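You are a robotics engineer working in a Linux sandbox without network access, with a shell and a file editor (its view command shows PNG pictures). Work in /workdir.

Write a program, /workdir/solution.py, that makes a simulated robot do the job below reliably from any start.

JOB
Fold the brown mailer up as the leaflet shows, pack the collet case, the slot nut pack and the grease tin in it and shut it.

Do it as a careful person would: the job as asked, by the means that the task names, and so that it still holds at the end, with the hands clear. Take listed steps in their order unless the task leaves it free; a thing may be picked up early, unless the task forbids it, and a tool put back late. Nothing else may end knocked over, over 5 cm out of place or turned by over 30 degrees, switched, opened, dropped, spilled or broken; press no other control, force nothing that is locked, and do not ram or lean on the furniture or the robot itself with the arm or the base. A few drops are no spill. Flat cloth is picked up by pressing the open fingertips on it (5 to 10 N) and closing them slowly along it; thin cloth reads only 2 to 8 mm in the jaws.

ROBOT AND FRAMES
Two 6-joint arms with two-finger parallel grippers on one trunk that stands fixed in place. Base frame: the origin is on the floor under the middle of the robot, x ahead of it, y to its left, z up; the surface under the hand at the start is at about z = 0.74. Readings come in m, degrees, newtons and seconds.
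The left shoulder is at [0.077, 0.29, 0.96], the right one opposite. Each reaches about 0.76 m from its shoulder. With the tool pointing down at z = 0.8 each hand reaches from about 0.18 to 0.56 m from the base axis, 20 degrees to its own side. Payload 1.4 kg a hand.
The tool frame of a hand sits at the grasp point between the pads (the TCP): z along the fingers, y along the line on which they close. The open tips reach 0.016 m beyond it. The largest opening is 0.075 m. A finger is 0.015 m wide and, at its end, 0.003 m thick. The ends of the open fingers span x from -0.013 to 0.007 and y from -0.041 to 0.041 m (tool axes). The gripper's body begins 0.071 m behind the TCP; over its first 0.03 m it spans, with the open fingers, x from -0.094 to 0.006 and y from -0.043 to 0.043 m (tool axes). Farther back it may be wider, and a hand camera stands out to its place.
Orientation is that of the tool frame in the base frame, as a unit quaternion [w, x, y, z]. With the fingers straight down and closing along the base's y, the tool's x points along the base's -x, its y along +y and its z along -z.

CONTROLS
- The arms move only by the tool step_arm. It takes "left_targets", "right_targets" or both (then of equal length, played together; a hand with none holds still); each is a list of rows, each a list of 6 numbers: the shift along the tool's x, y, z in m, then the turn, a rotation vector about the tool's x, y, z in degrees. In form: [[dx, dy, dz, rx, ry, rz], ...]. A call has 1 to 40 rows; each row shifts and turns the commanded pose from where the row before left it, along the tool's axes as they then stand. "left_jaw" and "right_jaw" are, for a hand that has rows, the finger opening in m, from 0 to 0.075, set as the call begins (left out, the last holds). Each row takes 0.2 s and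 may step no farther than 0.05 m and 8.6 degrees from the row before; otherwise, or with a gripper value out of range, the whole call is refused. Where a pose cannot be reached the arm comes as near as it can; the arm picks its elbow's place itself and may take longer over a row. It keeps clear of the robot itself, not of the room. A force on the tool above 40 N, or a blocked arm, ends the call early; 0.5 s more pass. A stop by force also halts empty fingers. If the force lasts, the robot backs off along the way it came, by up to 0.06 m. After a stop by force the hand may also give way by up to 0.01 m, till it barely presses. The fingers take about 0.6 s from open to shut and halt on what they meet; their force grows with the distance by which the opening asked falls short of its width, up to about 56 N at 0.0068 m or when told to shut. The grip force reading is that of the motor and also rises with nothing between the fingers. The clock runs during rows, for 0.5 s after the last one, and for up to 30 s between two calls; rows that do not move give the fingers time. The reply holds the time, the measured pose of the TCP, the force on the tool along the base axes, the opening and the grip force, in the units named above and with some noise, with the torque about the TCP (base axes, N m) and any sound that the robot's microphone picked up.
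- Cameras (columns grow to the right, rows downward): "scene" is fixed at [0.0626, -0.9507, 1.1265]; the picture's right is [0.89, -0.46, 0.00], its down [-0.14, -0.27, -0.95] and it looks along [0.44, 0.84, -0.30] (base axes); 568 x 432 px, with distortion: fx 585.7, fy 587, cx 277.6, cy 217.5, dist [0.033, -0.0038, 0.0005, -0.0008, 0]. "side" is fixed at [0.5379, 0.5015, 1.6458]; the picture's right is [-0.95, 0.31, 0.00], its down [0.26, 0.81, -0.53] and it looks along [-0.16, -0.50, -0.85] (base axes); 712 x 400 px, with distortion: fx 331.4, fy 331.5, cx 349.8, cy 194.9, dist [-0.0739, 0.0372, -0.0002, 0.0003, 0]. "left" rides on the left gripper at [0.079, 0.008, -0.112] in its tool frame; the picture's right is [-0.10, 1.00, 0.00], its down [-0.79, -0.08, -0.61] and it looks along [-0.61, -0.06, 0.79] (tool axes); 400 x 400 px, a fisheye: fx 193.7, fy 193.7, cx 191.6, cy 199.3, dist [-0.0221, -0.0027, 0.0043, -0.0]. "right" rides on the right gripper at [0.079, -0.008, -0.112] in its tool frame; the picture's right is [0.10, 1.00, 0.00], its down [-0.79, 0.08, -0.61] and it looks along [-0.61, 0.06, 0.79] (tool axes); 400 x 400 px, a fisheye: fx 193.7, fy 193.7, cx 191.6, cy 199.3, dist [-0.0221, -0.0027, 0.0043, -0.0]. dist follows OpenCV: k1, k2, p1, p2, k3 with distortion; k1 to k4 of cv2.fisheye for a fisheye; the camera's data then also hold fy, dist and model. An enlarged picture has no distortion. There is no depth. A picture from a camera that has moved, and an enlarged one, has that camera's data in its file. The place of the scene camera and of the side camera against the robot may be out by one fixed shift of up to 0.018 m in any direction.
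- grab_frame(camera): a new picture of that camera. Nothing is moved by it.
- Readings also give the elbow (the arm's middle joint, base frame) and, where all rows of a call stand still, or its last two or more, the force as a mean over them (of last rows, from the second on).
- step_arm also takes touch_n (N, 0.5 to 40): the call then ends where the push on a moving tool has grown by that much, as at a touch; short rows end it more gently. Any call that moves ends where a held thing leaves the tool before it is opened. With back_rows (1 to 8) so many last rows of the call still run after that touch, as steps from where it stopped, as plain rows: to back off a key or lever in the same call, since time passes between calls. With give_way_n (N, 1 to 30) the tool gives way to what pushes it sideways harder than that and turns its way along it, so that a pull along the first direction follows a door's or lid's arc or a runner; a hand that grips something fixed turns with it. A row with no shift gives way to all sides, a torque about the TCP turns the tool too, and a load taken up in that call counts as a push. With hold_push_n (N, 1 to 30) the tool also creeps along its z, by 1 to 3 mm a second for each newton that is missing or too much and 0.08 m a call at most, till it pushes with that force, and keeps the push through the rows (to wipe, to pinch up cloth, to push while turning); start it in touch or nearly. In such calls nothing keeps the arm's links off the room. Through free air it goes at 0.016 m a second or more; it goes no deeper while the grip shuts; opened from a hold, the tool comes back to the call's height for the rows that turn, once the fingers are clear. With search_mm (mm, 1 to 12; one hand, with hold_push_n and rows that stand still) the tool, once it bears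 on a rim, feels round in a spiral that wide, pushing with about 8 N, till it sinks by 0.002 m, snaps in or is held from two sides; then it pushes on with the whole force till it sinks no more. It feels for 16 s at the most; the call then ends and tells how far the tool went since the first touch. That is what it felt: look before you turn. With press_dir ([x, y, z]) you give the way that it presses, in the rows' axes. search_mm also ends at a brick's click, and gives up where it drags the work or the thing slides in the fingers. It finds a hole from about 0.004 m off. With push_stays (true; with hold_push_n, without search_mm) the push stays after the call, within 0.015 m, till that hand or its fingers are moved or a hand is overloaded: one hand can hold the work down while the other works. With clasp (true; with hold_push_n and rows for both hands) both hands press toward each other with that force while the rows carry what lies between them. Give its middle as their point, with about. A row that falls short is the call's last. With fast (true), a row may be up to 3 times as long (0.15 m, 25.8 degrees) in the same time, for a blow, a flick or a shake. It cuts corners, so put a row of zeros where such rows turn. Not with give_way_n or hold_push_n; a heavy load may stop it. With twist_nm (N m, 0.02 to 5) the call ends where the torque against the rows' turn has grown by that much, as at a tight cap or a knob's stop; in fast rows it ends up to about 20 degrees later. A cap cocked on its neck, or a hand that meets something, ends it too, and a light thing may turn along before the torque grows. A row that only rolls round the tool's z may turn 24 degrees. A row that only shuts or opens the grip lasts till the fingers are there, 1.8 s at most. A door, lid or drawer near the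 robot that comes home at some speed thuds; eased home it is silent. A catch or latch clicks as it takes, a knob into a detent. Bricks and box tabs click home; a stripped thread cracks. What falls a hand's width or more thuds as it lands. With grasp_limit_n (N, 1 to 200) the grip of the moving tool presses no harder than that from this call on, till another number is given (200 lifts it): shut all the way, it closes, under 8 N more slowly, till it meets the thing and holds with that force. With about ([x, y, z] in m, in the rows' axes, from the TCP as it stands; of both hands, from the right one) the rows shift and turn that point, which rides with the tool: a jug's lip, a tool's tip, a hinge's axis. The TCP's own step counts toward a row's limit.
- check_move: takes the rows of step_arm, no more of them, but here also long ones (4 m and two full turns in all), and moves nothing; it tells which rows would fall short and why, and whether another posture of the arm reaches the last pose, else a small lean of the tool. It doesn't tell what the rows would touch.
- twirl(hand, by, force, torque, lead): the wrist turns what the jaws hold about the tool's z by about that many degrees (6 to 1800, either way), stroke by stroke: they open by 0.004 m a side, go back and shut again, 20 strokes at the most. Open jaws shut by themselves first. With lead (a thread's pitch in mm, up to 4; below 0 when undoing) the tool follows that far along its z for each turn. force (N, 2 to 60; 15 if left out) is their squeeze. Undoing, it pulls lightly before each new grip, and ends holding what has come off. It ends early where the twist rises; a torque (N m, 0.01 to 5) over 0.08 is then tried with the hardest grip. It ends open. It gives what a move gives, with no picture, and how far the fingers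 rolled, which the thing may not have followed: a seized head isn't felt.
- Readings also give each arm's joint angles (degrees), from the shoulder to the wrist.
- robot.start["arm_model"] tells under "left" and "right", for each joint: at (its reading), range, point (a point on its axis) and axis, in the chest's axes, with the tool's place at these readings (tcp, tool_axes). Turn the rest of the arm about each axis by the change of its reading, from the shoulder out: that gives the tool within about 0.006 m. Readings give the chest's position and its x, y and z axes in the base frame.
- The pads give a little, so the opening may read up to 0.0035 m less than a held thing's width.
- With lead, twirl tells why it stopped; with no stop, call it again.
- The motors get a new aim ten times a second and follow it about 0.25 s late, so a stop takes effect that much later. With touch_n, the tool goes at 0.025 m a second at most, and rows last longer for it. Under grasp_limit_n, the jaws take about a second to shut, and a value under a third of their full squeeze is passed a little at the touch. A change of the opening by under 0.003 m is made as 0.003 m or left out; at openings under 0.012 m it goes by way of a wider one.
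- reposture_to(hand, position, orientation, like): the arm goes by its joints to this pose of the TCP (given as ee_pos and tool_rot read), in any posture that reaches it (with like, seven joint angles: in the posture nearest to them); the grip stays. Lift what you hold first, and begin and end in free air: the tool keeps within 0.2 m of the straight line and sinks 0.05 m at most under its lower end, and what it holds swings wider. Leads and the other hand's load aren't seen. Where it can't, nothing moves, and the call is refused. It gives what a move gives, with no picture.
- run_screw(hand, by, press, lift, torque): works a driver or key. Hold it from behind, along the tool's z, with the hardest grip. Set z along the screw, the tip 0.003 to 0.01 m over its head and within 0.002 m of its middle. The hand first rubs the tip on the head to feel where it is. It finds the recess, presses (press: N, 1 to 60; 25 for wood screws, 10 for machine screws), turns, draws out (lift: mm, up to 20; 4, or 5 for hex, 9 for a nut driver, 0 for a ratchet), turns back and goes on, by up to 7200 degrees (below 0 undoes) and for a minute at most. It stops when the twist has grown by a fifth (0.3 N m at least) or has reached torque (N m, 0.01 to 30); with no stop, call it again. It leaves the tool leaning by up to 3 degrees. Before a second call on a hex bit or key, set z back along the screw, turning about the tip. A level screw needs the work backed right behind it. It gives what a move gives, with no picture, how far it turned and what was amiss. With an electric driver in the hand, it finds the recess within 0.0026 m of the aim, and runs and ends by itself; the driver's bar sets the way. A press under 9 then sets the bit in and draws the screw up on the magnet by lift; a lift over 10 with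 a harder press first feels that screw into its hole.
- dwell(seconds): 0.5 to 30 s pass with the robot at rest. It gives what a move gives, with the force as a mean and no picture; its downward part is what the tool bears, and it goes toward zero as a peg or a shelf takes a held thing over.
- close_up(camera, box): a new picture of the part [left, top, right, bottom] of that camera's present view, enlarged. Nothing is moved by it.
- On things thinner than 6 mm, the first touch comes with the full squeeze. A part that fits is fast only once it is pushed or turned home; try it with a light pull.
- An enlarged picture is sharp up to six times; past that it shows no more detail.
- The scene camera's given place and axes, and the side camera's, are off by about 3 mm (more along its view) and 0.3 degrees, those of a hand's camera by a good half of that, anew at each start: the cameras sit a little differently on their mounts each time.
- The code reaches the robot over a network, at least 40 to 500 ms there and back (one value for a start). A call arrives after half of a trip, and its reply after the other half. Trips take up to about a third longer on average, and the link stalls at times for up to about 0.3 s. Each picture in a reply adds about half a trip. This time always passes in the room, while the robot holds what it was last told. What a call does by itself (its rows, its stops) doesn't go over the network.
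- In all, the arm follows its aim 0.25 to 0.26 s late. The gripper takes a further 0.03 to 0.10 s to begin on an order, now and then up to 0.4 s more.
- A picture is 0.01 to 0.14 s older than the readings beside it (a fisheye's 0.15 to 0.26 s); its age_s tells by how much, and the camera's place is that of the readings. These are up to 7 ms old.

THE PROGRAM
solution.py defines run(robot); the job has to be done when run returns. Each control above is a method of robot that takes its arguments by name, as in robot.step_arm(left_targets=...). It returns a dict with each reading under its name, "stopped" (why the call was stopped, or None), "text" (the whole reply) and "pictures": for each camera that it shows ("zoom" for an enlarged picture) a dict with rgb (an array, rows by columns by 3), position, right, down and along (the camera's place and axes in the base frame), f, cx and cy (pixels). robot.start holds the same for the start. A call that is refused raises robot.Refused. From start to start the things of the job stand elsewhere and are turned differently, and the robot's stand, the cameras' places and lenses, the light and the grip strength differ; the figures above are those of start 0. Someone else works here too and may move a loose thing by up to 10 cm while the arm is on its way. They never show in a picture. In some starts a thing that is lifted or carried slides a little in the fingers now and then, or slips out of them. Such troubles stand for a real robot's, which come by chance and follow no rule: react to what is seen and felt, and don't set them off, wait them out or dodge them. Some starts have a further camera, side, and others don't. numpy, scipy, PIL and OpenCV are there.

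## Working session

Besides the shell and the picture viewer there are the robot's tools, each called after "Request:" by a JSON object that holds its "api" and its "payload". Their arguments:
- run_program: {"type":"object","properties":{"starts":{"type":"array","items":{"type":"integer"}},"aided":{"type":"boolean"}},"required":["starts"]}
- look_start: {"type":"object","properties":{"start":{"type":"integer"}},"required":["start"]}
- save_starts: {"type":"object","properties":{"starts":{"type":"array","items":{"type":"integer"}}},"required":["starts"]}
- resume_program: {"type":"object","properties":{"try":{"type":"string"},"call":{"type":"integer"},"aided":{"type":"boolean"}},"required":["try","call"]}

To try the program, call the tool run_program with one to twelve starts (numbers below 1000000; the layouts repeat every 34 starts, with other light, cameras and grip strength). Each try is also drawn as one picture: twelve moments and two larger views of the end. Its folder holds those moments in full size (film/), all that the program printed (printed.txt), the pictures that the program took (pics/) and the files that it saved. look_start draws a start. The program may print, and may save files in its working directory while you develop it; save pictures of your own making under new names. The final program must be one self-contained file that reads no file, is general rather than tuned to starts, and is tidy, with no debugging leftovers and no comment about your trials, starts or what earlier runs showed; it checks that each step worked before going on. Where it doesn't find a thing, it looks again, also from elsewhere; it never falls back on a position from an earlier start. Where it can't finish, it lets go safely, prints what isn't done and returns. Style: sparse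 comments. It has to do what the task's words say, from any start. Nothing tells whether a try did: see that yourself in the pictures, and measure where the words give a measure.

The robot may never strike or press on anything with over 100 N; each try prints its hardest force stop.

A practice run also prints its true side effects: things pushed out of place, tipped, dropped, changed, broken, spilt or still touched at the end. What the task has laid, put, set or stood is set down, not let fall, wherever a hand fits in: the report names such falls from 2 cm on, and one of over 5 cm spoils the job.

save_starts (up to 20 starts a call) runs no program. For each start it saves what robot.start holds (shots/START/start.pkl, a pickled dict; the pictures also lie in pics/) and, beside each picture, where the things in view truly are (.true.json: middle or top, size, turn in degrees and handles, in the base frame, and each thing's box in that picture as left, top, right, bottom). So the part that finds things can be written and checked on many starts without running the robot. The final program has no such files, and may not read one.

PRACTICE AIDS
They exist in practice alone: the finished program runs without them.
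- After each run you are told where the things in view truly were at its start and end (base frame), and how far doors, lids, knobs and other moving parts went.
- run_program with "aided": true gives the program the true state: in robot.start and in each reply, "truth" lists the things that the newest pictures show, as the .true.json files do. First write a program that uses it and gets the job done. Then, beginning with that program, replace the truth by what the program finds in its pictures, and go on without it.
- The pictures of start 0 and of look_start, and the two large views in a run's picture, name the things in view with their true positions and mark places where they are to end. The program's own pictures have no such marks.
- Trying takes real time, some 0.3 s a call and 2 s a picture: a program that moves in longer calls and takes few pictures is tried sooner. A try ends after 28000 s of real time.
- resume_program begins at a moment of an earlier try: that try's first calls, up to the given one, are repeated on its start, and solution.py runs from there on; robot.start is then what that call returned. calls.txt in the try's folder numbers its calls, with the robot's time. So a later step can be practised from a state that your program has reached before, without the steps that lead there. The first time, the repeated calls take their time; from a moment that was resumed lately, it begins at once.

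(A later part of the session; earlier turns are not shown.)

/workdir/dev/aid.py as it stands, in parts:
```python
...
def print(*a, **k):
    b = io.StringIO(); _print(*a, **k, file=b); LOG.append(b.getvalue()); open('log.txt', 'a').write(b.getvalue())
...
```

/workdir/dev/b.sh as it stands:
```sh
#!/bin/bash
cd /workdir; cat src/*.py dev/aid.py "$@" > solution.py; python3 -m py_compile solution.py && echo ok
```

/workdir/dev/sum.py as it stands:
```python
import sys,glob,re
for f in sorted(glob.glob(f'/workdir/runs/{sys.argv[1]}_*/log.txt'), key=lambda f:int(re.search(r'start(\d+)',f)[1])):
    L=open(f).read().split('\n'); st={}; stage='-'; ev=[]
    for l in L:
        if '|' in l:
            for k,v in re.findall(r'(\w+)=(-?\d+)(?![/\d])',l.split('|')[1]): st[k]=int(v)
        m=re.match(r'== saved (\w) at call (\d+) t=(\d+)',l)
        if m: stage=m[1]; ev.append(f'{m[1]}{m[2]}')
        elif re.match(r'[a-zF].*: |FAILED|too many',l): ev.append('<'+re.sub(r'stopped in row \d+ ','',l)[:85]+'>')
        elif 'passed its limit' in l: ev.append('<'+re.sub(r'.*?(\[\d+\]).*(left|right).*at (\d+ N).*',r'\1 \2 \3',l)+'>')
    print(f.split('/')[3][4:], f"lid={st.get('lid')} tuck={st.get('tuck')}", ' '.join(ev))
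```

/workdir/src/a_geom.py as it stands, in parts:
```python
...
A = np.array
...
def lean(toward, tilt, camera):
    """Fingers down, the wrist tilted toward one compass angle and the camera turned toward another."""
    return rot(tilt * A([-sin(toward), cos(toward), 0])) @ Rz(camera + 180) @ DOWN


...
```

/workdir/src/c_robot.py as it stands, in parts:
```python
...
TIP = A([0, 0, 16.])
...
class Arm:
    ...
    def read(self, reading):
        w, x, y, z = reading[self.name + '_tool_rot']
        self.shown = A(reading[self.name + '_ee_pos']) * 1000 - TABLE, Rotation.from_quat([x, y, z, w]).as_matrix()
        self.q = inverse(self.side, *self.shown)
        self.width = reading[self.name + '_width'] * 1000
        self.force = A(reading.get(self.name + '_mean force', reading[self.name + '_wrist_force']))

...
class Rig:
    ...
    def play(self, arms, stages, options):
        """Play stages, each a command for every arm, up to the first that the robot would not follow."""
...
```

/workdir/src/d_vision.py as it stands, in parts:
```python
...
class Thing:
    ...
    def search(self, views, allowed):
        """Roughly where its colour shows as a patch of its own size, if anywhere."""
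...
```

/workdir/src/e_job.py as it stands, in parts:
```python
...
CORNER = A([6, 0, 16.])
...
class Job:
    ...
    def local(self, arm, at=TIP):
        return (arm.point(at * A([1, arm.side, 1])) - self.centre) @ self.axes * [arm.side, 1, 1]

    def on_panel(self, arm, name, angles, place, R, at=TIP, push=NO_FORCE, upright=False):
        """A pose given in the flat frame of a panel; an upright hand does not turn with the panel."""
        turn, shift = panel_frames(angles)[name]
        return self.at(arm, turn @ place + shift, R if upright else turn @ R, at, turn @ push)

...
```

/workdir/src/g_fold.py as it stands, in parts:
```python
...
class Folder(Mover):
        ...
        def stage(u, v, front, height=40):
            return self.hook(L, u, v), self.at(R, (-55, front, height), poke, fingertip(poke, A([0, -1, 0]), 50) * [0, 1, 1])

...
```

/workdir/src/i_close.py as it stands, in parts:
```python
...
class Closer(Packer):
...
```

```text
truly, parts that move: brown mailer back wall turns from 90 (shut) to 0 (open) degrees: -0 at the start, -0 to 91.5 on the way, 91.4 at the end; brown mailer lid turns from 90 (shut) to 0 (open) degrees: -0 at the start, -1.6 to 91.1 on the way, 91.1 at the end; brown mailer right back ear turns from 90 (shut) to 0 (open) degrees: 0 at the start, -0.7 to 138.3 on the way, 89.5 at the end; brown mailer left inner wall turns from 90 (shut) to 0 (open) degrees: 0 at the start, -0.1 to 106.8 on the way, 85.8 at the end; brown mailer right lid wing turns from 90 (shut) to 0 (open) degrees: 0 at the start, 0 to 90.4 on the way, 88.7 at the end; brown mailer left wall top turns from 90 (shut) to 0 (open) degrees: 0 at the start, -0.2 to 98.6 on the way, 93.5 at the end; brown mailer left front ear turns from 90 (shut) to 0 (open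) degrees: -0 at the start, -6 to 143 on the way, 89.5 at the end; brown mailer left outer wall turns from 90 (shut) to 0 (open) degrees: -0 at the start, -2.4 to 90.7 on the way, 89.5 at the end
[1023] off | 401,35 y-89.4 t0 
[1027] seen [398.5  34.8 -89. ] err [-2.5 -0.2  0.1] lid=91/83 topL=94/79 innerL=86/100 topR=93/79 innerR=86/100
== saved z at call 1027 t=1106

start 405: the program ran to its end; ended at 1190 s after 937 calls; force stops 1, the hardest at 40 N; side effects: none; picture: runs/160_start405/film.png
truly, at the start (base frame, m): brown mailer middle [0.413, 0.152, 0.741], turned 2.0 degrees; collet case middle [0.283, -0.217, 0.75], turned 105.0 degrees; brown mailer inside top [0.413, 0.156, 0.743], turned 2.0 degrees; slot nut pack middle [0.461, -0.067, 0.751], turned -178.0 degrees; grease tin middle [0.291, 0.496, 0.749], turned -119.0 degrees; brown mailer lid middle [0.407, 0.311, 0.741], turned to -0.0 degrees (shut 90.0, open 0.0); brown mailer left lid wing middle [0.306, 0.308, 0.741], turned to 0.0 degrees (shut 90.0, open 0.0); brown mailer back wall middle [0.41, 0.233, 0.741], turned to -0.0 degrees (shut 90.0, open 0.0); brown mailer left front ear middle [0.303, 0.068, 0.741], turned to -0.0 degrees (shut 90.0, open 0.0); brown mailer left back ear middle [0.297, 0.227, 0.741], turned to 0.0 degrees (shut 90.0, open 0.0); brown mailer tuck flap middle [0.404, 0.387, 0.741], turned to -0.0 degrees (shut 90.0, open 0.0); brown mailer left outer wall middle [0.293, 0.147, 0.741], turned to -0.0 degrees (shut 90.0, open 0.0); brown mailer left wall top middle [0.264, 0.146, 0.741], turned to 0.0 degrees (shut 90.0, open 0.0); brown mailer right lid wing middle [0.508, 0.317, 0.741], turned to 0.0 degrees (shut 90.0, open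 0.0); brown mailer left inner wall middle [0.234, 0.145, 0.741], turned to 0.0 degrees (shut 90.0, open 0.0); brown mailer front wall middle [0.417, 0.072, 0.741], turned to 0.0 degrees (shut 90.0, open 0.0)
truly, at the end (base frame, m): brown mailer middle [0.407, 0.033, 0.741], turned -91.0 degrees; collet case middle [0.402, -0.018, 0.753], turned -3.0 degrees; slot nut pack middle [0.402, 0.09, 0.754], turned 175.0 degrees; grease tin middle [0.394, 0.037, 0.752], turned 180.0 degrees; brown mailer left wall top middle [0.408, 0.123, 0.794], turned to 93.3 degrees (shut 90.0, open 0.0); leaflet middle [0.559, -0.366, 0.873], turned -91.0 degrees; brown mailer left front ear middle [0.377, 0.123, 0.767], turned to 89.5 degrees (shut 90.0, open 0.0); brown mailer left outer wall middle [0.408, 0.126, 0.768], turned to 89.5 degrees (shut 90.0, open 0.0); brown mailer left lid wing middle [0.408, 0.115, 0.773], turned to 88.7 degrees (shut 90.0, open 0.0); brown mailer left inner wall middle [0.408, 0.119, 0.768], turned to 86.0 degrees (shut 90.0, open 0.0); brown mailer left back ear middle [0.438, 0.122, 0.766], turned to 89.5 degrees (shut 90.0, open 0.0); brown mailer right wall top middle [0.405, -0.058, 0.794], turned to 93.5 degrees (shut 90.0, open 0.0); brown mailer right front ear middle [0.374, -0.057, 0.767], turned to 89.5 degrees (shut 90.0, open 0.0); brown mailer right outer wall middle [0.405, -0.061, 0.768], turned to 89.5 degrees (shut 90.0, open 0.0); brown mailer right inner wall middle [0.405, -0.054, 0.768], turned to 85.8 degrees (shut 90.0, open 0.0); brown mailer right lid wing middle [0.406, -0.05, 0.773], turned to 88.7 degrees (shut 90.0, open 0.0)
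truly, parts that move: brown mailer lid turns from 90 (shut) to 0 (open) degrees: -0 at the start, -0.5 to 91.1 on the way, 91.1 at the end; brown mailer left lid wing turns from 90 (shut) to 0 (open) degrees: 0 at the start, -6.6 to 91.8 on the way, 88.7 at the end; brown mailer back wall turns from 90 (shut) to 0 (open) degrees: -0 at the start, -0 to 91.5 on the way, 91.4 at the end; brown mailer left front ear turns from 90 (shut) to 0 (open) degrees: -0 at the start, -6.5 to 143 on the way, 89.5 at the end; brown mailer left back ear turns from 90 (shut) to 0 (open) degrees: 0 at the start, -4.8 to 138.6 on the way, 89.5 at the end; brown mailer tuck flap turns from 90 (shut) to 0 (open) degrees: -0 at the start, -0 to 129 on the way, 88.4 at the end; brown mailer left outer wall turns from 90 (shut) to 0 (open) degrees: -0 at the start, -3.2 to 90.5 on the way, 89.5 at the end; brown mailer left wall top turns from 90 (shut) to 0 (open) degrees: 0 at the start, -0.3 to 95 on the way, 93.3 at the end
[925] off | 407,33 y-90.6 t0 
[929] seen [396.5  35.3 -90.4] err [-10.5   2.3   0.6] lid=91/83 outerL=90/84 topL=93/76 innerL=86/100 topR=94/78 innerR=86/100
== saved z at call 929 t=1182
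```

```bash
cd /workdir; python3 dev/sum.py 160 | cut -c1-520; awk '/== saved w/{f=1} f' runs/160_start378/log.txt | cut -c1-200 | awk '/== saved p/{f=1} f || /saved/'
```

```text
start375 lid=91 tuck=88 s61 a91 f154 b221 e321 w577 p736 z826
start376 lid=91 tuck=88 s61 a95 f142 b213 e384 <rolling a side wall in: the finger does not get under the side> w738 <picking up the collet case: (right hand): the held thing left the tool; the commanded> p921 z1017
start378 lid=49 tuck=54 s61 <picking up the collet case: the collet case is not in the hand> a187 f234 b305 e448 w700 p861 <shutting the lid: the left arm cannot reach> <FAILED Trouble('shutting the lid failed') [('shut', 2032), ('attempt', 1019)]>
start379 lid=91 tuck=88 s58 a140 f187 b250 e350 w590 p719 z815
start380 lid=91 tuck=88 s61 a121 <[160] right 40 N> <raising the front wall: (right hand): the force on the tool passed its limit at 40 N > f178 b245 e329 w567 p696 z788
start381 lid=91 tuck=88 s55 a171 f224 b291 e428 w690 p821 z915
start382 lid=91 tuck=88 s55 a179 <[220] right 40 N> <raising the front wall: (right hand): the force on the tool passed its limit at 40 N > f238 b317 e499 w779 p906 z998
start387 lid=91 tuck=88 s64 <bringing the mailer into place: a finger slips off the edge> a204 f257 b318 e400 w624 p753 z847
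start396 lid=91 tuck=88 s61 a135 f182 b249 e349 w675 <picking up the collet case: a pose is out of reach> p864 z958
start399 lid=91 tuck=88 s58 a92 f145 b212 e375 w701 p894 z986
start402 lid=91 tuck=88 s55 <bringing the mailer into place: a finger slips off the edge> <bringing the mailer into place: the left hand is not where it was sent> <bringing the mailer into place: a finger slips off the edge> a307 f358 b427 e529 w779 p941 z1027
start405 lid=91 tuck=88 s61 a147 f198 b267 e404 <[454] right 40 N> <rolling a side wall in: (right hand): the force on the tool passed its limit at 40 N > w710 p833 z929
== saved w at call 700 t=850
== saved p at call 861 t=1015
[875] pinched at [-107   52  125] F [ 1  0 -2] w2.1 | 406,43 y-89.7 t0 lid=1 wingL=6 wingR=4
[875] pinched at [-107   55  133] F [0 0 0] w1.9 | 406,43 y-89.7 t0 
[877] over at [-81  29 125] F [1 1 1] w1.9 | 408,45 y-90.6 t0 wingL=91 wingR=90
[879] tipped at [-83  -8  96] F [ 1 -2 -1] w1.9 | 410,46 y-89.1 t0 wingL=90 wingR=92
[896] off at [-34 -32 164] F [ 0 -2 -2] w0.0 | 410,46 y-88.8 t0 back=92 lid=36 tuck=6 wingL=85 wingR=85
[908] shim at [-84 -39  56] F [ 1  2 -6] w0.0 | 410,46 y-89.1 t1 
[922] unshim at [-40 -60  88] F [-1  2 -4] w0.0 | 410,46 y-88.8 t0 lid=56 tuck=69 wingL=88 wingR=88
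[928] 52 86 at [-40 -60  83] F [-1  4 -2] w0.0 | 410,46 y-89.4 t0 lid=58
[930] 53 102 at [-40 -52  77] F [0 5 0] w0.0 | 410,46 y-89.4 t0 tuck=86
[932] 54 118 at [-36 -34  82] F [ 1  6 -2] w0.0 | 418,46 y-91.8 t0 lid=64 tuck=87
[934] 62 116 at [-37 -38  71] F [ 0  5 -2] w0.0 | 418,45 y-92.4 t0 lid=71 tuck=79
[936] 68 110 at [-37 -41  62] F [ 1  4 -2] w0.0 | 418,45 y-92.4 t0 lid=77 tuck=69
[938] 72 105 at [-36 -41  58] F [ 0  3 -2] w0.0 | 418,45 y-92.4 t0 lid=80 tuck=68
[940] off at [26 -4 63] F [-1 -2 -2] w0.0 | 418,45 y-92.4 t0 tuck=48
[942] (80, 8) at [24 -5 56] F [ 0 -1 -6] w0.0 | 418,45 y-92.4 t0 lid=86 tuck=44
[944] (90, 12) at [23 -4 53] F [  2   0 -16] w0.0 | 418,45 y-92.4 t0 tuck=32
[946] (90, 20) at [22 -6 51] F [  1   1 -21] w0.0 | 418,45 y-92.4 t0 lid=87 tuck=27
[949] off | 418,45 y-92.4 t0 front=91 lid=72 tuck=36
[953] seen [405.6  50.4 -91.4] err [-12.4   5.4   0.8] topL=94/80 innerL=86/100 topR=93/79 innerR=86/100
[961] raised at [-31 -69  87] F [1 1 2] w0.0 | 418,45 y-91.8 t0 lid=49
[963] off at [-131  -70   74] F [ 0  2 -1] w0.0 | 418,45 y-92.1 t0 
[969] bent at [-39 -28  86] F [ 0  3 -1] w0.0 | 431,38 y-99.9 t0 back=88 lid=58 tuck=93
[972] bent at [-37 -51  98] F [-1 -1  0] w0.0 | 431,38 y-99.9 t0 back=89 tuck=53
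[980] 52 86 at [-42 -54  89] F [ 1  0 -1] w0.0 | 431,38 y-100.2 t0 back=91 lid=63 tuck=52
[982] 53 102 at [-40 -40  89] F [0 1 0] w0.0 | 431,38 y-99.9 t0 lid=65
[984] 54 118 at [-38 -30  87] F [1 4 0] w0.0 | 432,38 y-100.5 t0 lid=68 tuck=58
[986] 62 116 at [-35 -23  86] F [0 0 0] w0.0 | 432,38 y-99.9 t0 lid=76 tuck=52
[988] 68 110 at [-34 -29  76] F [ 0  0 -2] w0.0 | 432,38 y-99.9 t0 lid=80
[990] 72 105 at [-34 -33  68] F [ 0  1 -2] w0.0 | 431,38 y-100.5 t0 
[992] off at [26 -7 65] F [ 0 -2 -2] w0.0 | 431,38 y-100.5 t0 
[994] (80, 8) at [24 -8 56] F [ 0 -2 -6] w0.0 | 431,37 y-100.4 t0 lid=86 tuck=45
[996] (90, 12) at [23 -7 53] F [  2   0 -16] w0.0 | 431,37 y-100.4 t0 tuck=33
[998] (90, 20) at [22 -8 51] F [  1   0 -20] w0.0 | 431,37 y-100.4 t0 tuck=30
[1001] off | 432,37 y-99.8 t0 lid=72 tuck=39
[1005] seen [419.3  43.3 -99.5] err [-12.7   6.3   0.7] front=91/88 topL=94/80 innerL=86/100 topR=93/79 innerR=86/100
[1013] raised at [-31 -70  85] F [0 0 1] w0.0 | 431,38 y-99.9 t0 lid=49
[1015] off at [-131  -69   74] F [-1  0  0] w0.0 | 431,38 y-100.2 t0 
[1021] bent at [-38 -35  81] F [ 0  5 -2] w0.0 | 432,37 y-100.6 t0 back=88 lid=56 tuck=116
[1024] bent at [-36 -54  97] F [ 1 -1  0] w0.0 | 433,37 y-101.2 t0 lid=55 tuck=72
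[1032] 52 86 at [-37 -54  90] F [ 0  1 -2] w0.0 | 433,37 y-101.1 t0 back=90 lid=57 tuck=77
[1034] 53 102 at [-38 -48  82] F [ 1  4 -1] w0.0 | 433,37 y-101.1 t0 lid=58 tuck=92
[1036] 54 118 at [-35 -33  87] F [ 1  5 -2] w0.0 | 442,35 y-104.9 t0 lid=66 tuck=89
[1038] 62 116 at [-34 -33  78] F [ 1  3 -2] w0.0 | 444,34 y-105.5 t0 lid=75 tuck=74
[1040] 68 110 at [-33 -34  71] F [ 1  2 -1] w0.0 | 445,34 y-105.5 t0 lid=78 tuck=72
[1042] 72 105 at [-33 -34  67] F [1 1 0] w0.0 | 445,34 y-105.5 t0 back=91 lid=82 tuck=68
[1044] off at [22 -8 63] F [ 0 -2 -2] w0.0 | 445,34 y-105.5 t0 
[1046] (80, 8) at [21 -9 57] F [ 1 -1 -8] w0.0 | 445,34 y-105.5 t0 lid=85 tuck=58
[1048] (90, 12) at [20 -8 54] F [  2   1 -15] w0.0 | 445,34 y-105.5 t0 lid=86 tuck=49
[1050] (90, 20) at [ 18 -10  50] F [  2   1 -20] w0.0 | 445,34 y-105.5 t0 tuck=42
[1053] off | 445,34 y-105.5 t0 lid=70 tuck=54
[1057] seen [ 432.8   39.7 -104.9] err [-12.2   5.7   0.6] front=91/88 beL=90/86 topL=93/79 innerL=86/100 topR=93/79 innerR=86/100
[1067] raised at [-31 -65  77] F [ 1 -1  1] w0.0 | 446,33 y-106.2 t0 lid=52 tuck=52
[1069] off at [-130  -62   69] F [ 0  1 -2] w0.0 | 446,33 y-106.2 t0 
  [1070] near left sphere 13 -20
shutting the lid: the left arm cannot reach
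  [1072] near left sphere 13 -19
  [1074] near left sphere 13 -30
  [1078] near left sphere 13 -17
[1087] seen [ 434.2   38.1 -105.6] err [-11.8   5.1   0.9] beL=90/85 topL=93/79 innerL=86/100 topR=94/79
FAILED Trouble('shutting the lid failed') [('shut', 2032), ('attempt', 1019)]
[1087]  | 446,33 y-106.4 t0 lid=49 tuck=54
```

```bash
cd /workdir; cat > dev/lid.py <<'E'
import re, sys, glob
for run in sys.argv[1:]:
  for d in sorted(glob.glob(f'/workdir/runs/{run}_*')):
    L = open(d + '/log.txt').read()
    if '== saved p' in L: L = L.split('== saved p')[1]
    elif 'pinched' not in L: continue
    st = {}; out = []; p0 = None
    for l in L.split('\n'):
        m = re.match(r'\[\d+\] (.*?)(?: at (\[.*?\]) F (\[.*?\]) w\S+)? \| (\d+),(-?\d+) y(\S+) t\d+ ?(.*)', l)
        if not m:
            e = re.search(r'err \[(.*?)\]', l)
            if e: out.append('err ' + ','.join(e[1].split())); break
            continue
        for k, v in re.findall(r'(\w+)=(-?\d+)', m[7]): st[k] = int(v)
        p = int(m[4]), int(m[5]), float(m[6])
        if m[1] == 'pinched': p0 = p; out = []
        if m[1] in ('tipped', 'shim', 'unshim', '53 102', '54 118', '62 116', '72 105'):
            out.append(f"{m[1][:6]}:{st.get('lid')}/{st.get('tuck', 0)} d{p[0]-p0[0]},{p[2]-p0[2]:.0f}")
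    print(d[-12:], ' '.join(out))
E
python3 dev/lid.py 156 158 160
```

```text
156_start272 tipped:37/0 d2,0 shim:37/6 d2,0 unshim:53/80 d2,0 53 102:54/102 d3,0 54 118:54/123 d3,0 62 116:59/128 d3,0 72 105:68/120 d3,0 err 5.2,-14.7,-2.1
156_start275 tipped:37/0 d4,0 shim:37/6 d4,0 unshim:53/78 d4,0 53 102:54/97 d4,0 54 118:54/120 d4,0 62 116:59/123 d4,0 72 105:68/116 d4,0 err 2.9,2.3,0.8
156_start281 tipped:38/0 d5,1 shim:38/6 d5,1 unshim:51/81 d5,1 53 102:53/101 d5,1 54 118:54/118 d5,1 62 116:60/124 d5,1 72 105:67/117 d5,1 err -6.7,-0.8,0.2
156_start282 tipped:38/0 d5,-2 shim:38/5 d3,-1 unshim:52/87 d2,0 53 102:54/107 d3,0 54 118:54/127 d3,0 62 116:60/133 d3,0 72 105:66/127 d3,0 err -3.1,3.4,0.8
156_start283 tipped:38/0 d2,-0 shim:38/6 d2,0 unshim:55/74 d3,1 53 102:56/89 d7,-1 54 118:56/111 d7,-1 62 116:62/117 d7,-1 72 105:69/112 d7,-1 err 5.9,-2.6,-0.6
156_start284 tipped:37/0 d2,1 shim:38/6 d3,1 unshim:53/81 d3,1 53 102:55/102 d3,1 54 118:55/123 d3,1 62 116:60/127 d3,1 72 105:66/122 d3,1 err -3.7,-1.2,-0.
156_start286 tipped:37/0 d5,1 shim:37/6 d5,0 unshim:54/78 d5,0 53 102:56/98 d5,1 54 118:56/118 d5,1 62 116:60/124 d5,1 72 105:69/118 d5,1 err -3.5,8.,1.6
156_start287 tipped:38/0 d3,1 shim:38/6 d4,-0 unshim:54/73 d4,0 53 102:54/91 d5,0 54 118:56/113 d5,-0 62 116:61/118 d5,-0 72 105:69/111 d5,-0 err -10.7,-7.7,-1.8
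156_start288 tipped:37/0 d1,0 shim:37/6 d1,1 unshim:54/76 d1,1 53 102:54/98 d2,1 54 118:54/120 d2,1 62 116:59/126 d2,1 72 105:68/116 d2,1 err -4.5,3.2,0.2
156_start289 tipped:37/0 d3,0 shim:37/5 d3,0 unshim:53/81 d3,1 53 102:55/102 d3,0 54 118:55/124 d3,0 62 116:60/127 d3,0 72 105:68/120 d3,0 err 1.,-5.8,-0.5
156_start290 tipped:37/0 d5,1 shim:37/6 d7,-0 unshim:54/73 d7,0 53 102:56/90 d7,0 54 118:56/111 d7,0 62 116:61/114 d7,0 72 105:70/108 d7,0 err -9.8,-2.6,-0.5
156_start310 tipped:35/0 d4,0 shim:37/6 d3,1 unshim:54/76 d3,1 53 102:56/90 d3,1 54 118:58/114 d3,1 62 116:62/118 d3,1 72 105:70/113 d3,1 err -13.9,6.1,1.1
158_start358 tipped:37/0 d4,1 shim:39/6 d4,1 unshim:54/75 d4,1 53 102:55/94 d5,1 54 118:55/116 d5,1 62 116:60/123 d5,0 72 105:67/116 d5,0 err -10.4,-2.1,-0.4
158_start359 tipped:39/0 d5,-0 shim:39/5 d5,-0 unshim:54/78 d6,-0 53 102:54/94 d7,-0 54 118:56/117 d7,-0 62 116:62/117 d7,-0 72 105:69/111 d7,-0 err -3.8,0.1,0.2
158_start360 tipped:3/0 d2,-1 shim:37/6 d1,-0 unshim:53/75 d1,-0 53 102:54/94 d1,-0 54 118:57/116 d1,-0 62 116:63/120 d1,-0 72 105:71/113 d1,-0 err -7.1,-1.1,-0.2
158_start361 tipped:38/0 d5,1 shim:38/6 d5,1 unshim:53/76 d5,1 53 102:55/95 d6,1 54 118:57/118 d6,1 62 116:62/121 d6,1 72 105:69/114 d6,1 err -5.9,7.,1.7
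158_start363 tipped:38/0 d2,-1 shim:38/6 d2,-0 unshim:53/76 d3,-0 53 102:54/95 d3,0 54 118:54/115 d3,0 62 116:60/122 d3,-0 72 105:67/115 d3,-0 err -5.3,4.9,0.6
158_start364 tipped:39/0 d3,-1 shim:39/4 d3,-1 unshim:53/78 d3,0 53 102:53/97 d4,0 54 118:54/121 d4,0 62 116:58/125 d4,0 72 105:67/118 d4,0 err -4.2,3.6,0.5
158_start366 tipped:39/0 d3,1 shim:39/4 d4,0 unshim:51/84 d4,0 53 102:53/104 d4,0 54 118:55/125 d4,0 62 116:60/129 d4,0 72 105:66/122 d4,0 err -6.1,5.9,0.6
158_start367 tipped:37/0 d2,0 shim:39/5 d2,-1 unshim:50/82 d2,0 53 102:52/102 d2,0 54 118:52/123 d2,0 62 116:56/127 d2,0 72 105:63/121 d2,0 err -4.9,1.6,0.1
158_start369 tipped:38/0 d4,0 shim:38/6 d4,0 unshim:54/76 d4,0 53 102:56/92 d5,0 54 118:57/114 d5,0 62 116:61/119 d5,0 72 105:71/110 d5,0 err -2.1,11.3,1.6
158_start370 tipped:4/0 d4,1 shim:38/6 d4,1 unshim:54/74 d4,1 53 102:56/91 d5,1 54 118:58/112 d5,1 62 116:63/116 d5,1 72 105:71/109 d5,1 err -1.7,-0.6,0.
158_start372 tipped:38/0 d4,-0 shim:38/6 d4,-0 unshim:54/79 d4,0 53 102:56/98 d4,0 54 118:56/117 d4,0 62 116:61/122 d4,0 72 105:68/119 d4,0 err -1.1,-5.1,-0.7
158_start373 err 3.6,10.1,1.2
160_start375 tipped:36/0 d4,0 shim:36/6 d4,0 unshim:53/75 d4,0 53 102:54/93 d4,0 54 118:56/114 d4,0 62 116:61/119 d4,0 72 105:68/113 d4,0 err -7.9,2.8,0.4
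160_start376 tipped:37/0 d3,-0 shim:37/6 d3,-0 unshim:54/75 d3,-0 53 102:56/94 d3,-0 54 118:56/117 d3,-0 62 116:61/122 d3,-0 72 105:70/115 d3,-0 err -10.8,-4.9,-0.7
160_start378 tipped:1/0 d4,1 shim:36/6 d4,1 unshim:56/69 d4,1 53 102:58/86 d4,0 54 118:64/87 d12,-2 62 116:71/79 d12,-3 72 105:80/68 d12,-3 err -12.4,5.4,0.8
160_start379 tipped:37/0 d1,-0 shim:37/6 d2,-1 unshim:53/77 d2,-0 53 102:53/97 d2,-1 54 118:54/118 d2,-1 62 116:60/123 d2,-1 72 105:66/119 d2,-1 err -3.7,3.7,0.5
160_start380 tipped:38/0 d3,-0 shim:38/6 d2,-1 unshim:53/81 d2,-1 53 102:54/99 d2,-1 54 118:56/120 d2,-1 62 116:60/127 d2,-1 72 105:69/120 d2,-1 err -5.5,10.8,1.8
160_start381 tipped:37/0 d4,2 shim:37/6 d5,1 unshim:53/72 d5,1 53 102:56/88 d5,1 54 118:56/109 d6,1 62 116:60/112 d6,1 72 105:68/108 d6,1 err -9.5,12.8,1.7
160_start382 tipped:36/0 d1,1 shim:37/6 d1,1 unshim:54/76 d1,1 53 102:54/99 d2,1 54 118:54/124 d2,1 62 116:58/130 d2,1 72 105:68/123 d2,1 err 3.8,-1.5,-0.6
160_start387 tipped:38/0 d4,-0 shim:38/6 d3,0 unshim:52/82 d3,0 53 102:55/105 d3,0 54 118:55/122 d3,0 62 116:61/127 d3,0 72 105:69/119 d3,0 err -1.1,12.8,2.4
160_start396 tipped:36/0 d4,-1 shim:38/6 d4,-1 unshim:53/75 d4,-1 53 102:55/93 d4,-1 54 118:55/119 d4,-1 62 116:61/123 d4,-1 72 105:69/114 d4,-1 err -3.3,6.6,0.
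160_start399 tipped:35/0 d1,-1 shim:35/6 d-2,1 unshim:53/82 d-2,1 53 102:55/101 d-2,1 54 118:55/124 d-2,1 62 116:60/129 d-2,1 72 105:68/123 d-2,1 err -2.4,3.7,0.4
160_start402 tipped:37/0 d4,0 shim:37/6 d4,-0 unshim:53/75 d4,-0 53 102:54/95 d5,-0 54 118:54/119 d5,-0 62 116:58/121 d5,-0 72 105:68/115 d5,-0 err -2.5,-0.2,0.1
160_start405 tipped:37/0 d3,0 shim:37/5 d2,1 unshim:53/80 d2,1 53 102:55/102 d2,1 54 118:55/124 d2,1 62 116:59/129 d2,1 72 105:68/123 d2,1 err -10.5,2.3,0.6
```

```bash
cd /workdir
cat > dev/x6.py <<'E'
ALONG_LID, SCALE, BIAS = 28, 1.7, (0, 0, 0)
def on_lid(self, arm, lid, push=0., gap=0, draw=0.):
    return self.on_panel(arm, 'lid', {'back': 90, 'lid': lid}, (30, 107 + ALONG_LID, -4 - gap), lean(165, 42, 175), CORNER, A([0, draw, push * (SCALE if push < 10 else 1.3)]), True)
Closer.on_lid = on_lid
_bend = Closer.bend_flap
def bend(self):
    self.centre = self.centre + BIAS; _bend(self)
Closer.bend_flap = bend
_tell = tell
def tell(job, tag='', arm=None, at=TIP):
    R = job.right
    _tell(job, tag + (f' R{job.local(R, CORNER).round().astype(int)}{(-R.force @ job.axes).round().astype(int)}' if tag[:1].isdigit() else ''), arm, at)
def run(robot):
    global _print
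    p = _print; _print = lambda *a, **k: p(*a, **k) if 'file' in k else None
    Closer.raise_lid = lambda self: sys.exit()
    play(robot, 'z', '160_start378', 'p', fresh=False)
E
dev/b.sh dev/x6.py
```

```text
ok
```

Request:
{"api": "resume_program", "payload": {"try": "160_start378", "call": 861, "aided": true}}

```text
start 378: the program ran to its end; ended at 1153 s after 116 calls; force stops 0; side effects: pressed on dado with the arm or base; picture: runs/161_start378/film.png
truly, at the start (base frame, m): brown mailer middle [0.405, 0.03, 0.741], turned 28.0 degrees; collet case middle [0.373, -0.226, 0.75], turned 2.0 degrees; brown mailer inside top [0.403, 0.033, 0.743], turned 28.0 degrees; slot nut pack middle [0.225, -0.219, 0.751], turned 157.0 degrees; grease tin middle [0.267, 0.38, 0.749], turned -174.0 degrees; brown mailer back wall middle [0.367, 0.101, 0.741], turned to -0.0 degrees (shut 90.0, open 0.0); brown mailer lid middle [0.33, 0.17, 0.741], turned to -0.0 degrees (shut 90.0, open 0.0); brown mailer left front ear middle [0.342, -0.093, 0.741], turned to -0.0 degrees (shut 90.0, open 0.0); brown mailer left lid wing middle [0.24, 0.124, 0.741], turned to 0.0 degrees (shut 90.0, open 0.0); brown mailer left back ear middle [0.267, 0.046, 0.741], turned to 0.0 degrees (shut 90.0, open 0.0); brown mailer left wall top middle [0.272, -0.041, 0.741], turned to 0.0 degrees (shut 90.0, open 0.0); brown mailer left inner wall middle [0.246, -0.054, 0.741], turned to 0.0 degrees (shut 90.0, open 0.0); brown mailer left outer wall middle [0.299, -0.027, 0.741], turned to -0.0 degrees (shut 90.0, open 0.0); brown mailer tuck flap middle [0.294, 0.237, 0.741], turned to -0.0 degrees (shut 90.0, open 0.0); brown mailer right lid wing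 middle [0.419, 0.219, 0.741], turned to 0.0 degrees (shut 90.0, open 0.0); brown mailer right back ear middle [0.468, 0.153, 0.741], turned to 0.0 degrees (shut 90.0, open 0.0)
truly, at the end (base frame, m): brown mailer middle [0.41, 0.044, 0.741], turned -90.0 degrees; collet case middle [0.405, -0.007, 0.753], turned -1.0 degrees; brown mailer inside top [0.414, 0.044, 0.743], turned -90.0 degrees; slot nut pack middle [0.41, 0.089, 0.754], turned 179.0 degrees; grease tin middle [0.396, 0.044, 0.752], turned 87.0 degrees; brown mailer left wall top middle [0.41, 0.134, 0.794], turned to 93.6 degrees (shut 90.0, open 0.0); leaflet middle [0.505, -0.482, 0.873], turned -90.0 degrees; brown mailer left front ear middle [0.379, 0.134, 0.767], turned to 89.5 degrees (shut 90.0, open 0.0); brown mailer left outer wall middle [0.41, 0.137, 0.768], turned to 89.5 degrees (shut 90.0, open 0.0); brown mailer left lid wing middle [0.41, 0.126, 0.773], turned to 88.7 degrees (shut 90.0, open 0.0); brown mailer left inner wall middle [0.41, 0.13, 0.768], turned to 85.6 degrees (shut 90.0, open 0.0); brown mailer left back ear middle [0.439, 0.134, 0.766], turned to 89.5 degrees (shut 90.0, open 0.0); brown mailer lid middle [0.41, 0.044, 0.792], turned to 91.2 degrees (shut 90.0, open 0.0); brown mailer front wall middle [0.356, 0.043, 0.768], turned to 89.1 degrees (shut 90.0, open 0.0); brown mailer tuck flap middle [0.359, 0.043, 0.767], turned to 88.3 degrees (shut 90.0, open 0.0); brown mailer right wall top middle [0.411, -0.047, 0.794], turned to 93.4 degrees (shut 90.0, open 0.0)
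truly, parts that move: brown mailer back wall turns from 90 (shut) to 0 (open) degrees: -0 at the start, -0.1 to 91.5 on the way, 91.4 at the end; brown mailer lid turns from 90 (shut) to 0 (open) degrees: -0 at the start, -1.4 to 91.2 on the way, 91.2 at the end; brown mailer left front ear turns from 90 (shut) to 0 (open) degrees: -0 at the start, -3.8 to 148.1 on the way, 89.5 at the end; brown mailer left lid wing turns from 90 (shut) to 0 (open) degrees: 0 at the start, -6.2 to 90.1 on the way, 88.7 at the end; brown mailer left back ear turns from 90 (shut) to 0 (open) degrees: 0 at the start, -4 to 133.2 on the way, 89.5 at the end; brown mailer left wall top turns from 90 (shut) to 0 (open) degrees: 0 at the start, -0.2 to 98.7 on the way, 93.6 at the end; brown mailer left inner wall turns from 90 (shut) to 0 (open) degrees: 0 at the start, -0.2 to 102.7 on the way, 85.6 at the end; brown mailer left outer wall turns from 90 (shut) to 0 (open) degrees: -0 at the start, -3.1 to 90.7 on the way, 89.5 at the end
```

```bash
cd /workdir; cat runs/$(ls runs | tail -1)/log.txt | cut -c1-170
```

```text
  [862] text: left hand would fall short: row 4, 5 (row 4: joint 4 at its end (1 is at the shoulder); short by 0.04 m and 7.0 degrees; no clear posture reaches the last p
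shutting the lid: a pose is out of reach
  [864] near left sphere 13 -38
  [864] text: left hand would fall short: row 1, 2, 3, 4, 5 (row 1: joint 4 at its end (1 is at the shoulder); short by 0.041 m and 6.0 degrees; no clear posture reaches 
  [865] stopped: stopped in row 1 (left hand): the arm was blocked (forearm on something outside); the commanded pose is now th
  [866] near left sphere 13 -40
  [867] text: hardest press of base, trunk or arm so far: 410 N
  [868] text: hardest press of base, trunk or arm so far: 410 N
  [870] text: hardest press of base, trunk or arm so far: 410 N
  [871] text: hardest press of base, trunk or arm so far: 410 N
  [873] text: hardest press of base, trunk or arm so far: 410 N
[875] fit 0.059 | 404,44 y-90.0 t0 back=90 beL=90 wingL=3 outerL=90 topL=94 innerL=86 beR=90 outerR=90 topR=94 innerR=86
[875] fit 0.064 | 404,44 y-90.0 t0 
[875] fit 0.074 | 404,44 y-90.0 t0 
  [877] text: hardest press of base, trunk or arm so far: 410 N
[879] seen [392.3  47.4 -89.3] err [-11.7   3.4   0.7] back=90/86 lid=0/6 topL=94/79 innerL=86/100 wingR=1/5 topR=94/79 innerR=86/100
  [881] text: hardest press of base, trunk or arm so far: 410 N
  [883] text: hardest press of base, trunk or arm so far: 410 N
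  [885] text: hardest press of base, trunk or arm so far: 410 N
  [887] text: hardest press of base, trunk or arm so far: 410 N
  [889] text: hardest press of base, trunk or arm so far: 410 N
  [891] text: hardest press of base, trunk or arm so far: 410 N
  [893] text: hardest press of base, trunk or arm so far: 410 N
  [895] text: hardest press of base, trunk or arm so far: 410 N
  [897] text: hardest press of base, trunk or arm so far: 410 N
[897] pinched at [-107   52  126] F [1 1 0] w2.1 | 406,44 y-90.3 t0 lid=2 wingL=6 wingR=4
[897] pinched at [-107   52  127] F [ 1  0 -1] w1.9 | 406,44 y-90.3 t0 
  [899] text: hardest press of base, trunk or arm so far: 410 N
[899] over at [-82  28 125] F [ 1  1 -1] w1.9 | 408,43 y-89.7 t0 wingL=90 wingR=90
  [901] text: hardest press of base, trunk or arm so far: 410 N
[901] tipped at [-81  -8  96] F [ 0  0 -4] w1.9 | 409,43 y-89.4 t0 front=89 lid=36 feL=90 feR=90 wingR=92
  [902] text: hardest press of base, trunk or arm so far: 410 N
  [904] text: hardest press of base, trunk or arm so far: 410 N
  [906] text: hardest press of base, trunk or arm so far: 410 N
  [908] text: hardest press of base, trunk or arm so far: 410 N
  [910] text: hardest press of base, trunk or arm so far: 410 N
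  [912] text: hardest press of base, trunk or arm so far: 410 N
  [914] text: hardest press of base, trunk or arm so far: 410 N
  [916] text: hardest press of base, trunk or arm so far: 410 N
  [918] text: hardest press of base, trunk or arm so far: 410 N
[918] off at [-34 -33 161] F [ 1 -2 -2] w0.0 | 410,43 y-90.0 t0 back=92 tuck=6 wingL=85 wingR=85
  [920] text: hardest press of base, trunk or arm so far: 410 N
  [922] text: hardest press of base, trunk or arm so far: 410 N
  [924] text: hardest press of base, trunk or arm so far: 410 N
[924] shim at [-85 -41  56] F [ 1  1 -6] w0.0 | 410,43 y-90.0 t0 lid=38
  [926] text: hardest press of base, trunk or arm so far: 410 N
  [928] text: hardest press of base, trunk or arm so far: 410 N
  [930] text: hardest press of base, trunk or arm so far: 410 N
  [932] text: hardest press of base, trunk or arm so far: 410 N
  [934] text: hardest press of base, trunk or arm so far: 410 N
  [936] text: hardest press of base, trunk or arm so far: 410 N
  [938] text: hardest press of base, trunk or arm so far: 410 N
[938] unshim at [-38 -57  89] F [ 0  2 -2] w0.0 | 410,44 y-89.5 t0 lid=55 tuck=73 wingL=88 wingR=88
  [940] text: hardest press of base, trunk or arm so far: 410 N
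  [942] text: hardest press of base, trunk or arm so far: 410 N
  [944] text: hardest press of base, trunk or arm so far: 410 N
[944] 52 86 R[28 29 71][ 0 -5 -2] at [-39 -56  85] F [-1  4 -3] w0.0 | 410,44 y-90.0 t0 lid=57
  [946] text: hardest press of base, trunk or arm so far: 410 N
[946] 53 102 R[28 28 70][ 1 -6 -4] at [-38 -48  79] F [1 6 0] w0.0 | 410,44 y-90.0 t0 tuck=92
  [948] text: hardest press of base, trunk or arm so far: 410 N
[948] 54 118 R[28 26 68][ 0 -6 -3] at [-37 -37  79] F [ 1  8 -1] w0.0 | 410,44 y-90.0 t0 lid=62 tuck=110
  [950] text: hardest press of base, trunk or arm so far: 410 N
[950] 62 116 R[28 24 64][ 1 -7 -6] at [-38 -38  69] F [ 1  5 -1] w0.0 | 410,44 y-90.0 t0 lid=68 tuck=114
  [952] text: hardest press of base, trunk or arm so far: 410 N
[952] 68 110 R[27 23 61][ 1 -6 -6] at [-38 -41  61] F [ 0  5 -1] w0.0 | 410,44 y-90.0 t0 lid=72 tuck=110
  [954] text: hardest press of base, trunk or arm so far: 410 N
[954] 72 105 R[27 23 59][ 1 -5 -6] at [-37 -43  55] F [ 0  3 -1] w0.0 | 410,44 y-90.0 t0 lid=76 tuck=105
  [956] text: hardest press of base, trunk or arm so far: 410 N
[956] off at [27 22 59] F [-1 -5 -7] w0.0 | 410,44 y-90.0 t0 tuck=100
  [958] text: hardest press of base, trunk or arm so far: 410 N
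[958] (80, 8) at [26 22 52] F [-2 -2 -8] w0.0 | 410,44 y-90.0 t0 lid=86 tuck=93
  [960] text: hardest press of base, trunk or arm so far: 410 N
[960] (90, 12) at [26 24 48] F [  2  -1 -17] w0.0 | 410,44 y-90.0 t0 lid=91 tuck=88
  [962] text: hardest press of base, trunk or arm so far: 410 N
[962] (90, 20) at [23 21 44] F [  0  -1 -25] w0.0 | 410,44 y-90.0 t0 
  [963] text: hardest press of base, trunk or arm so far: 410 N
  [965] text: hardest press of base, trunk or arm so far: 410 N
[965] off | 410,44 y-90.0 t0 
  [967] text: hardest press of base, trunk or arm so far: 410 N
[969] seen [397.4  48.4 -88.8] err [-12.6   4.4   0.9] lid=91/84 topL=94/79 innerL=86/100 topR=93/78 innerR=86/100
== saved z at call 969 t=1146
  [971] text: hardest press of base, trunk or arm so far: 410 N
  [972] text: hardest press of base, trunk or arm so far: 410 N
  [974] text: hardest press of base, trunk or arm so far: 410 N
  [975] text: hardest press of base, trunk or arm so far: 410 N
  [977] text: hardest press of base, trunk or arm so far: 410 N
```

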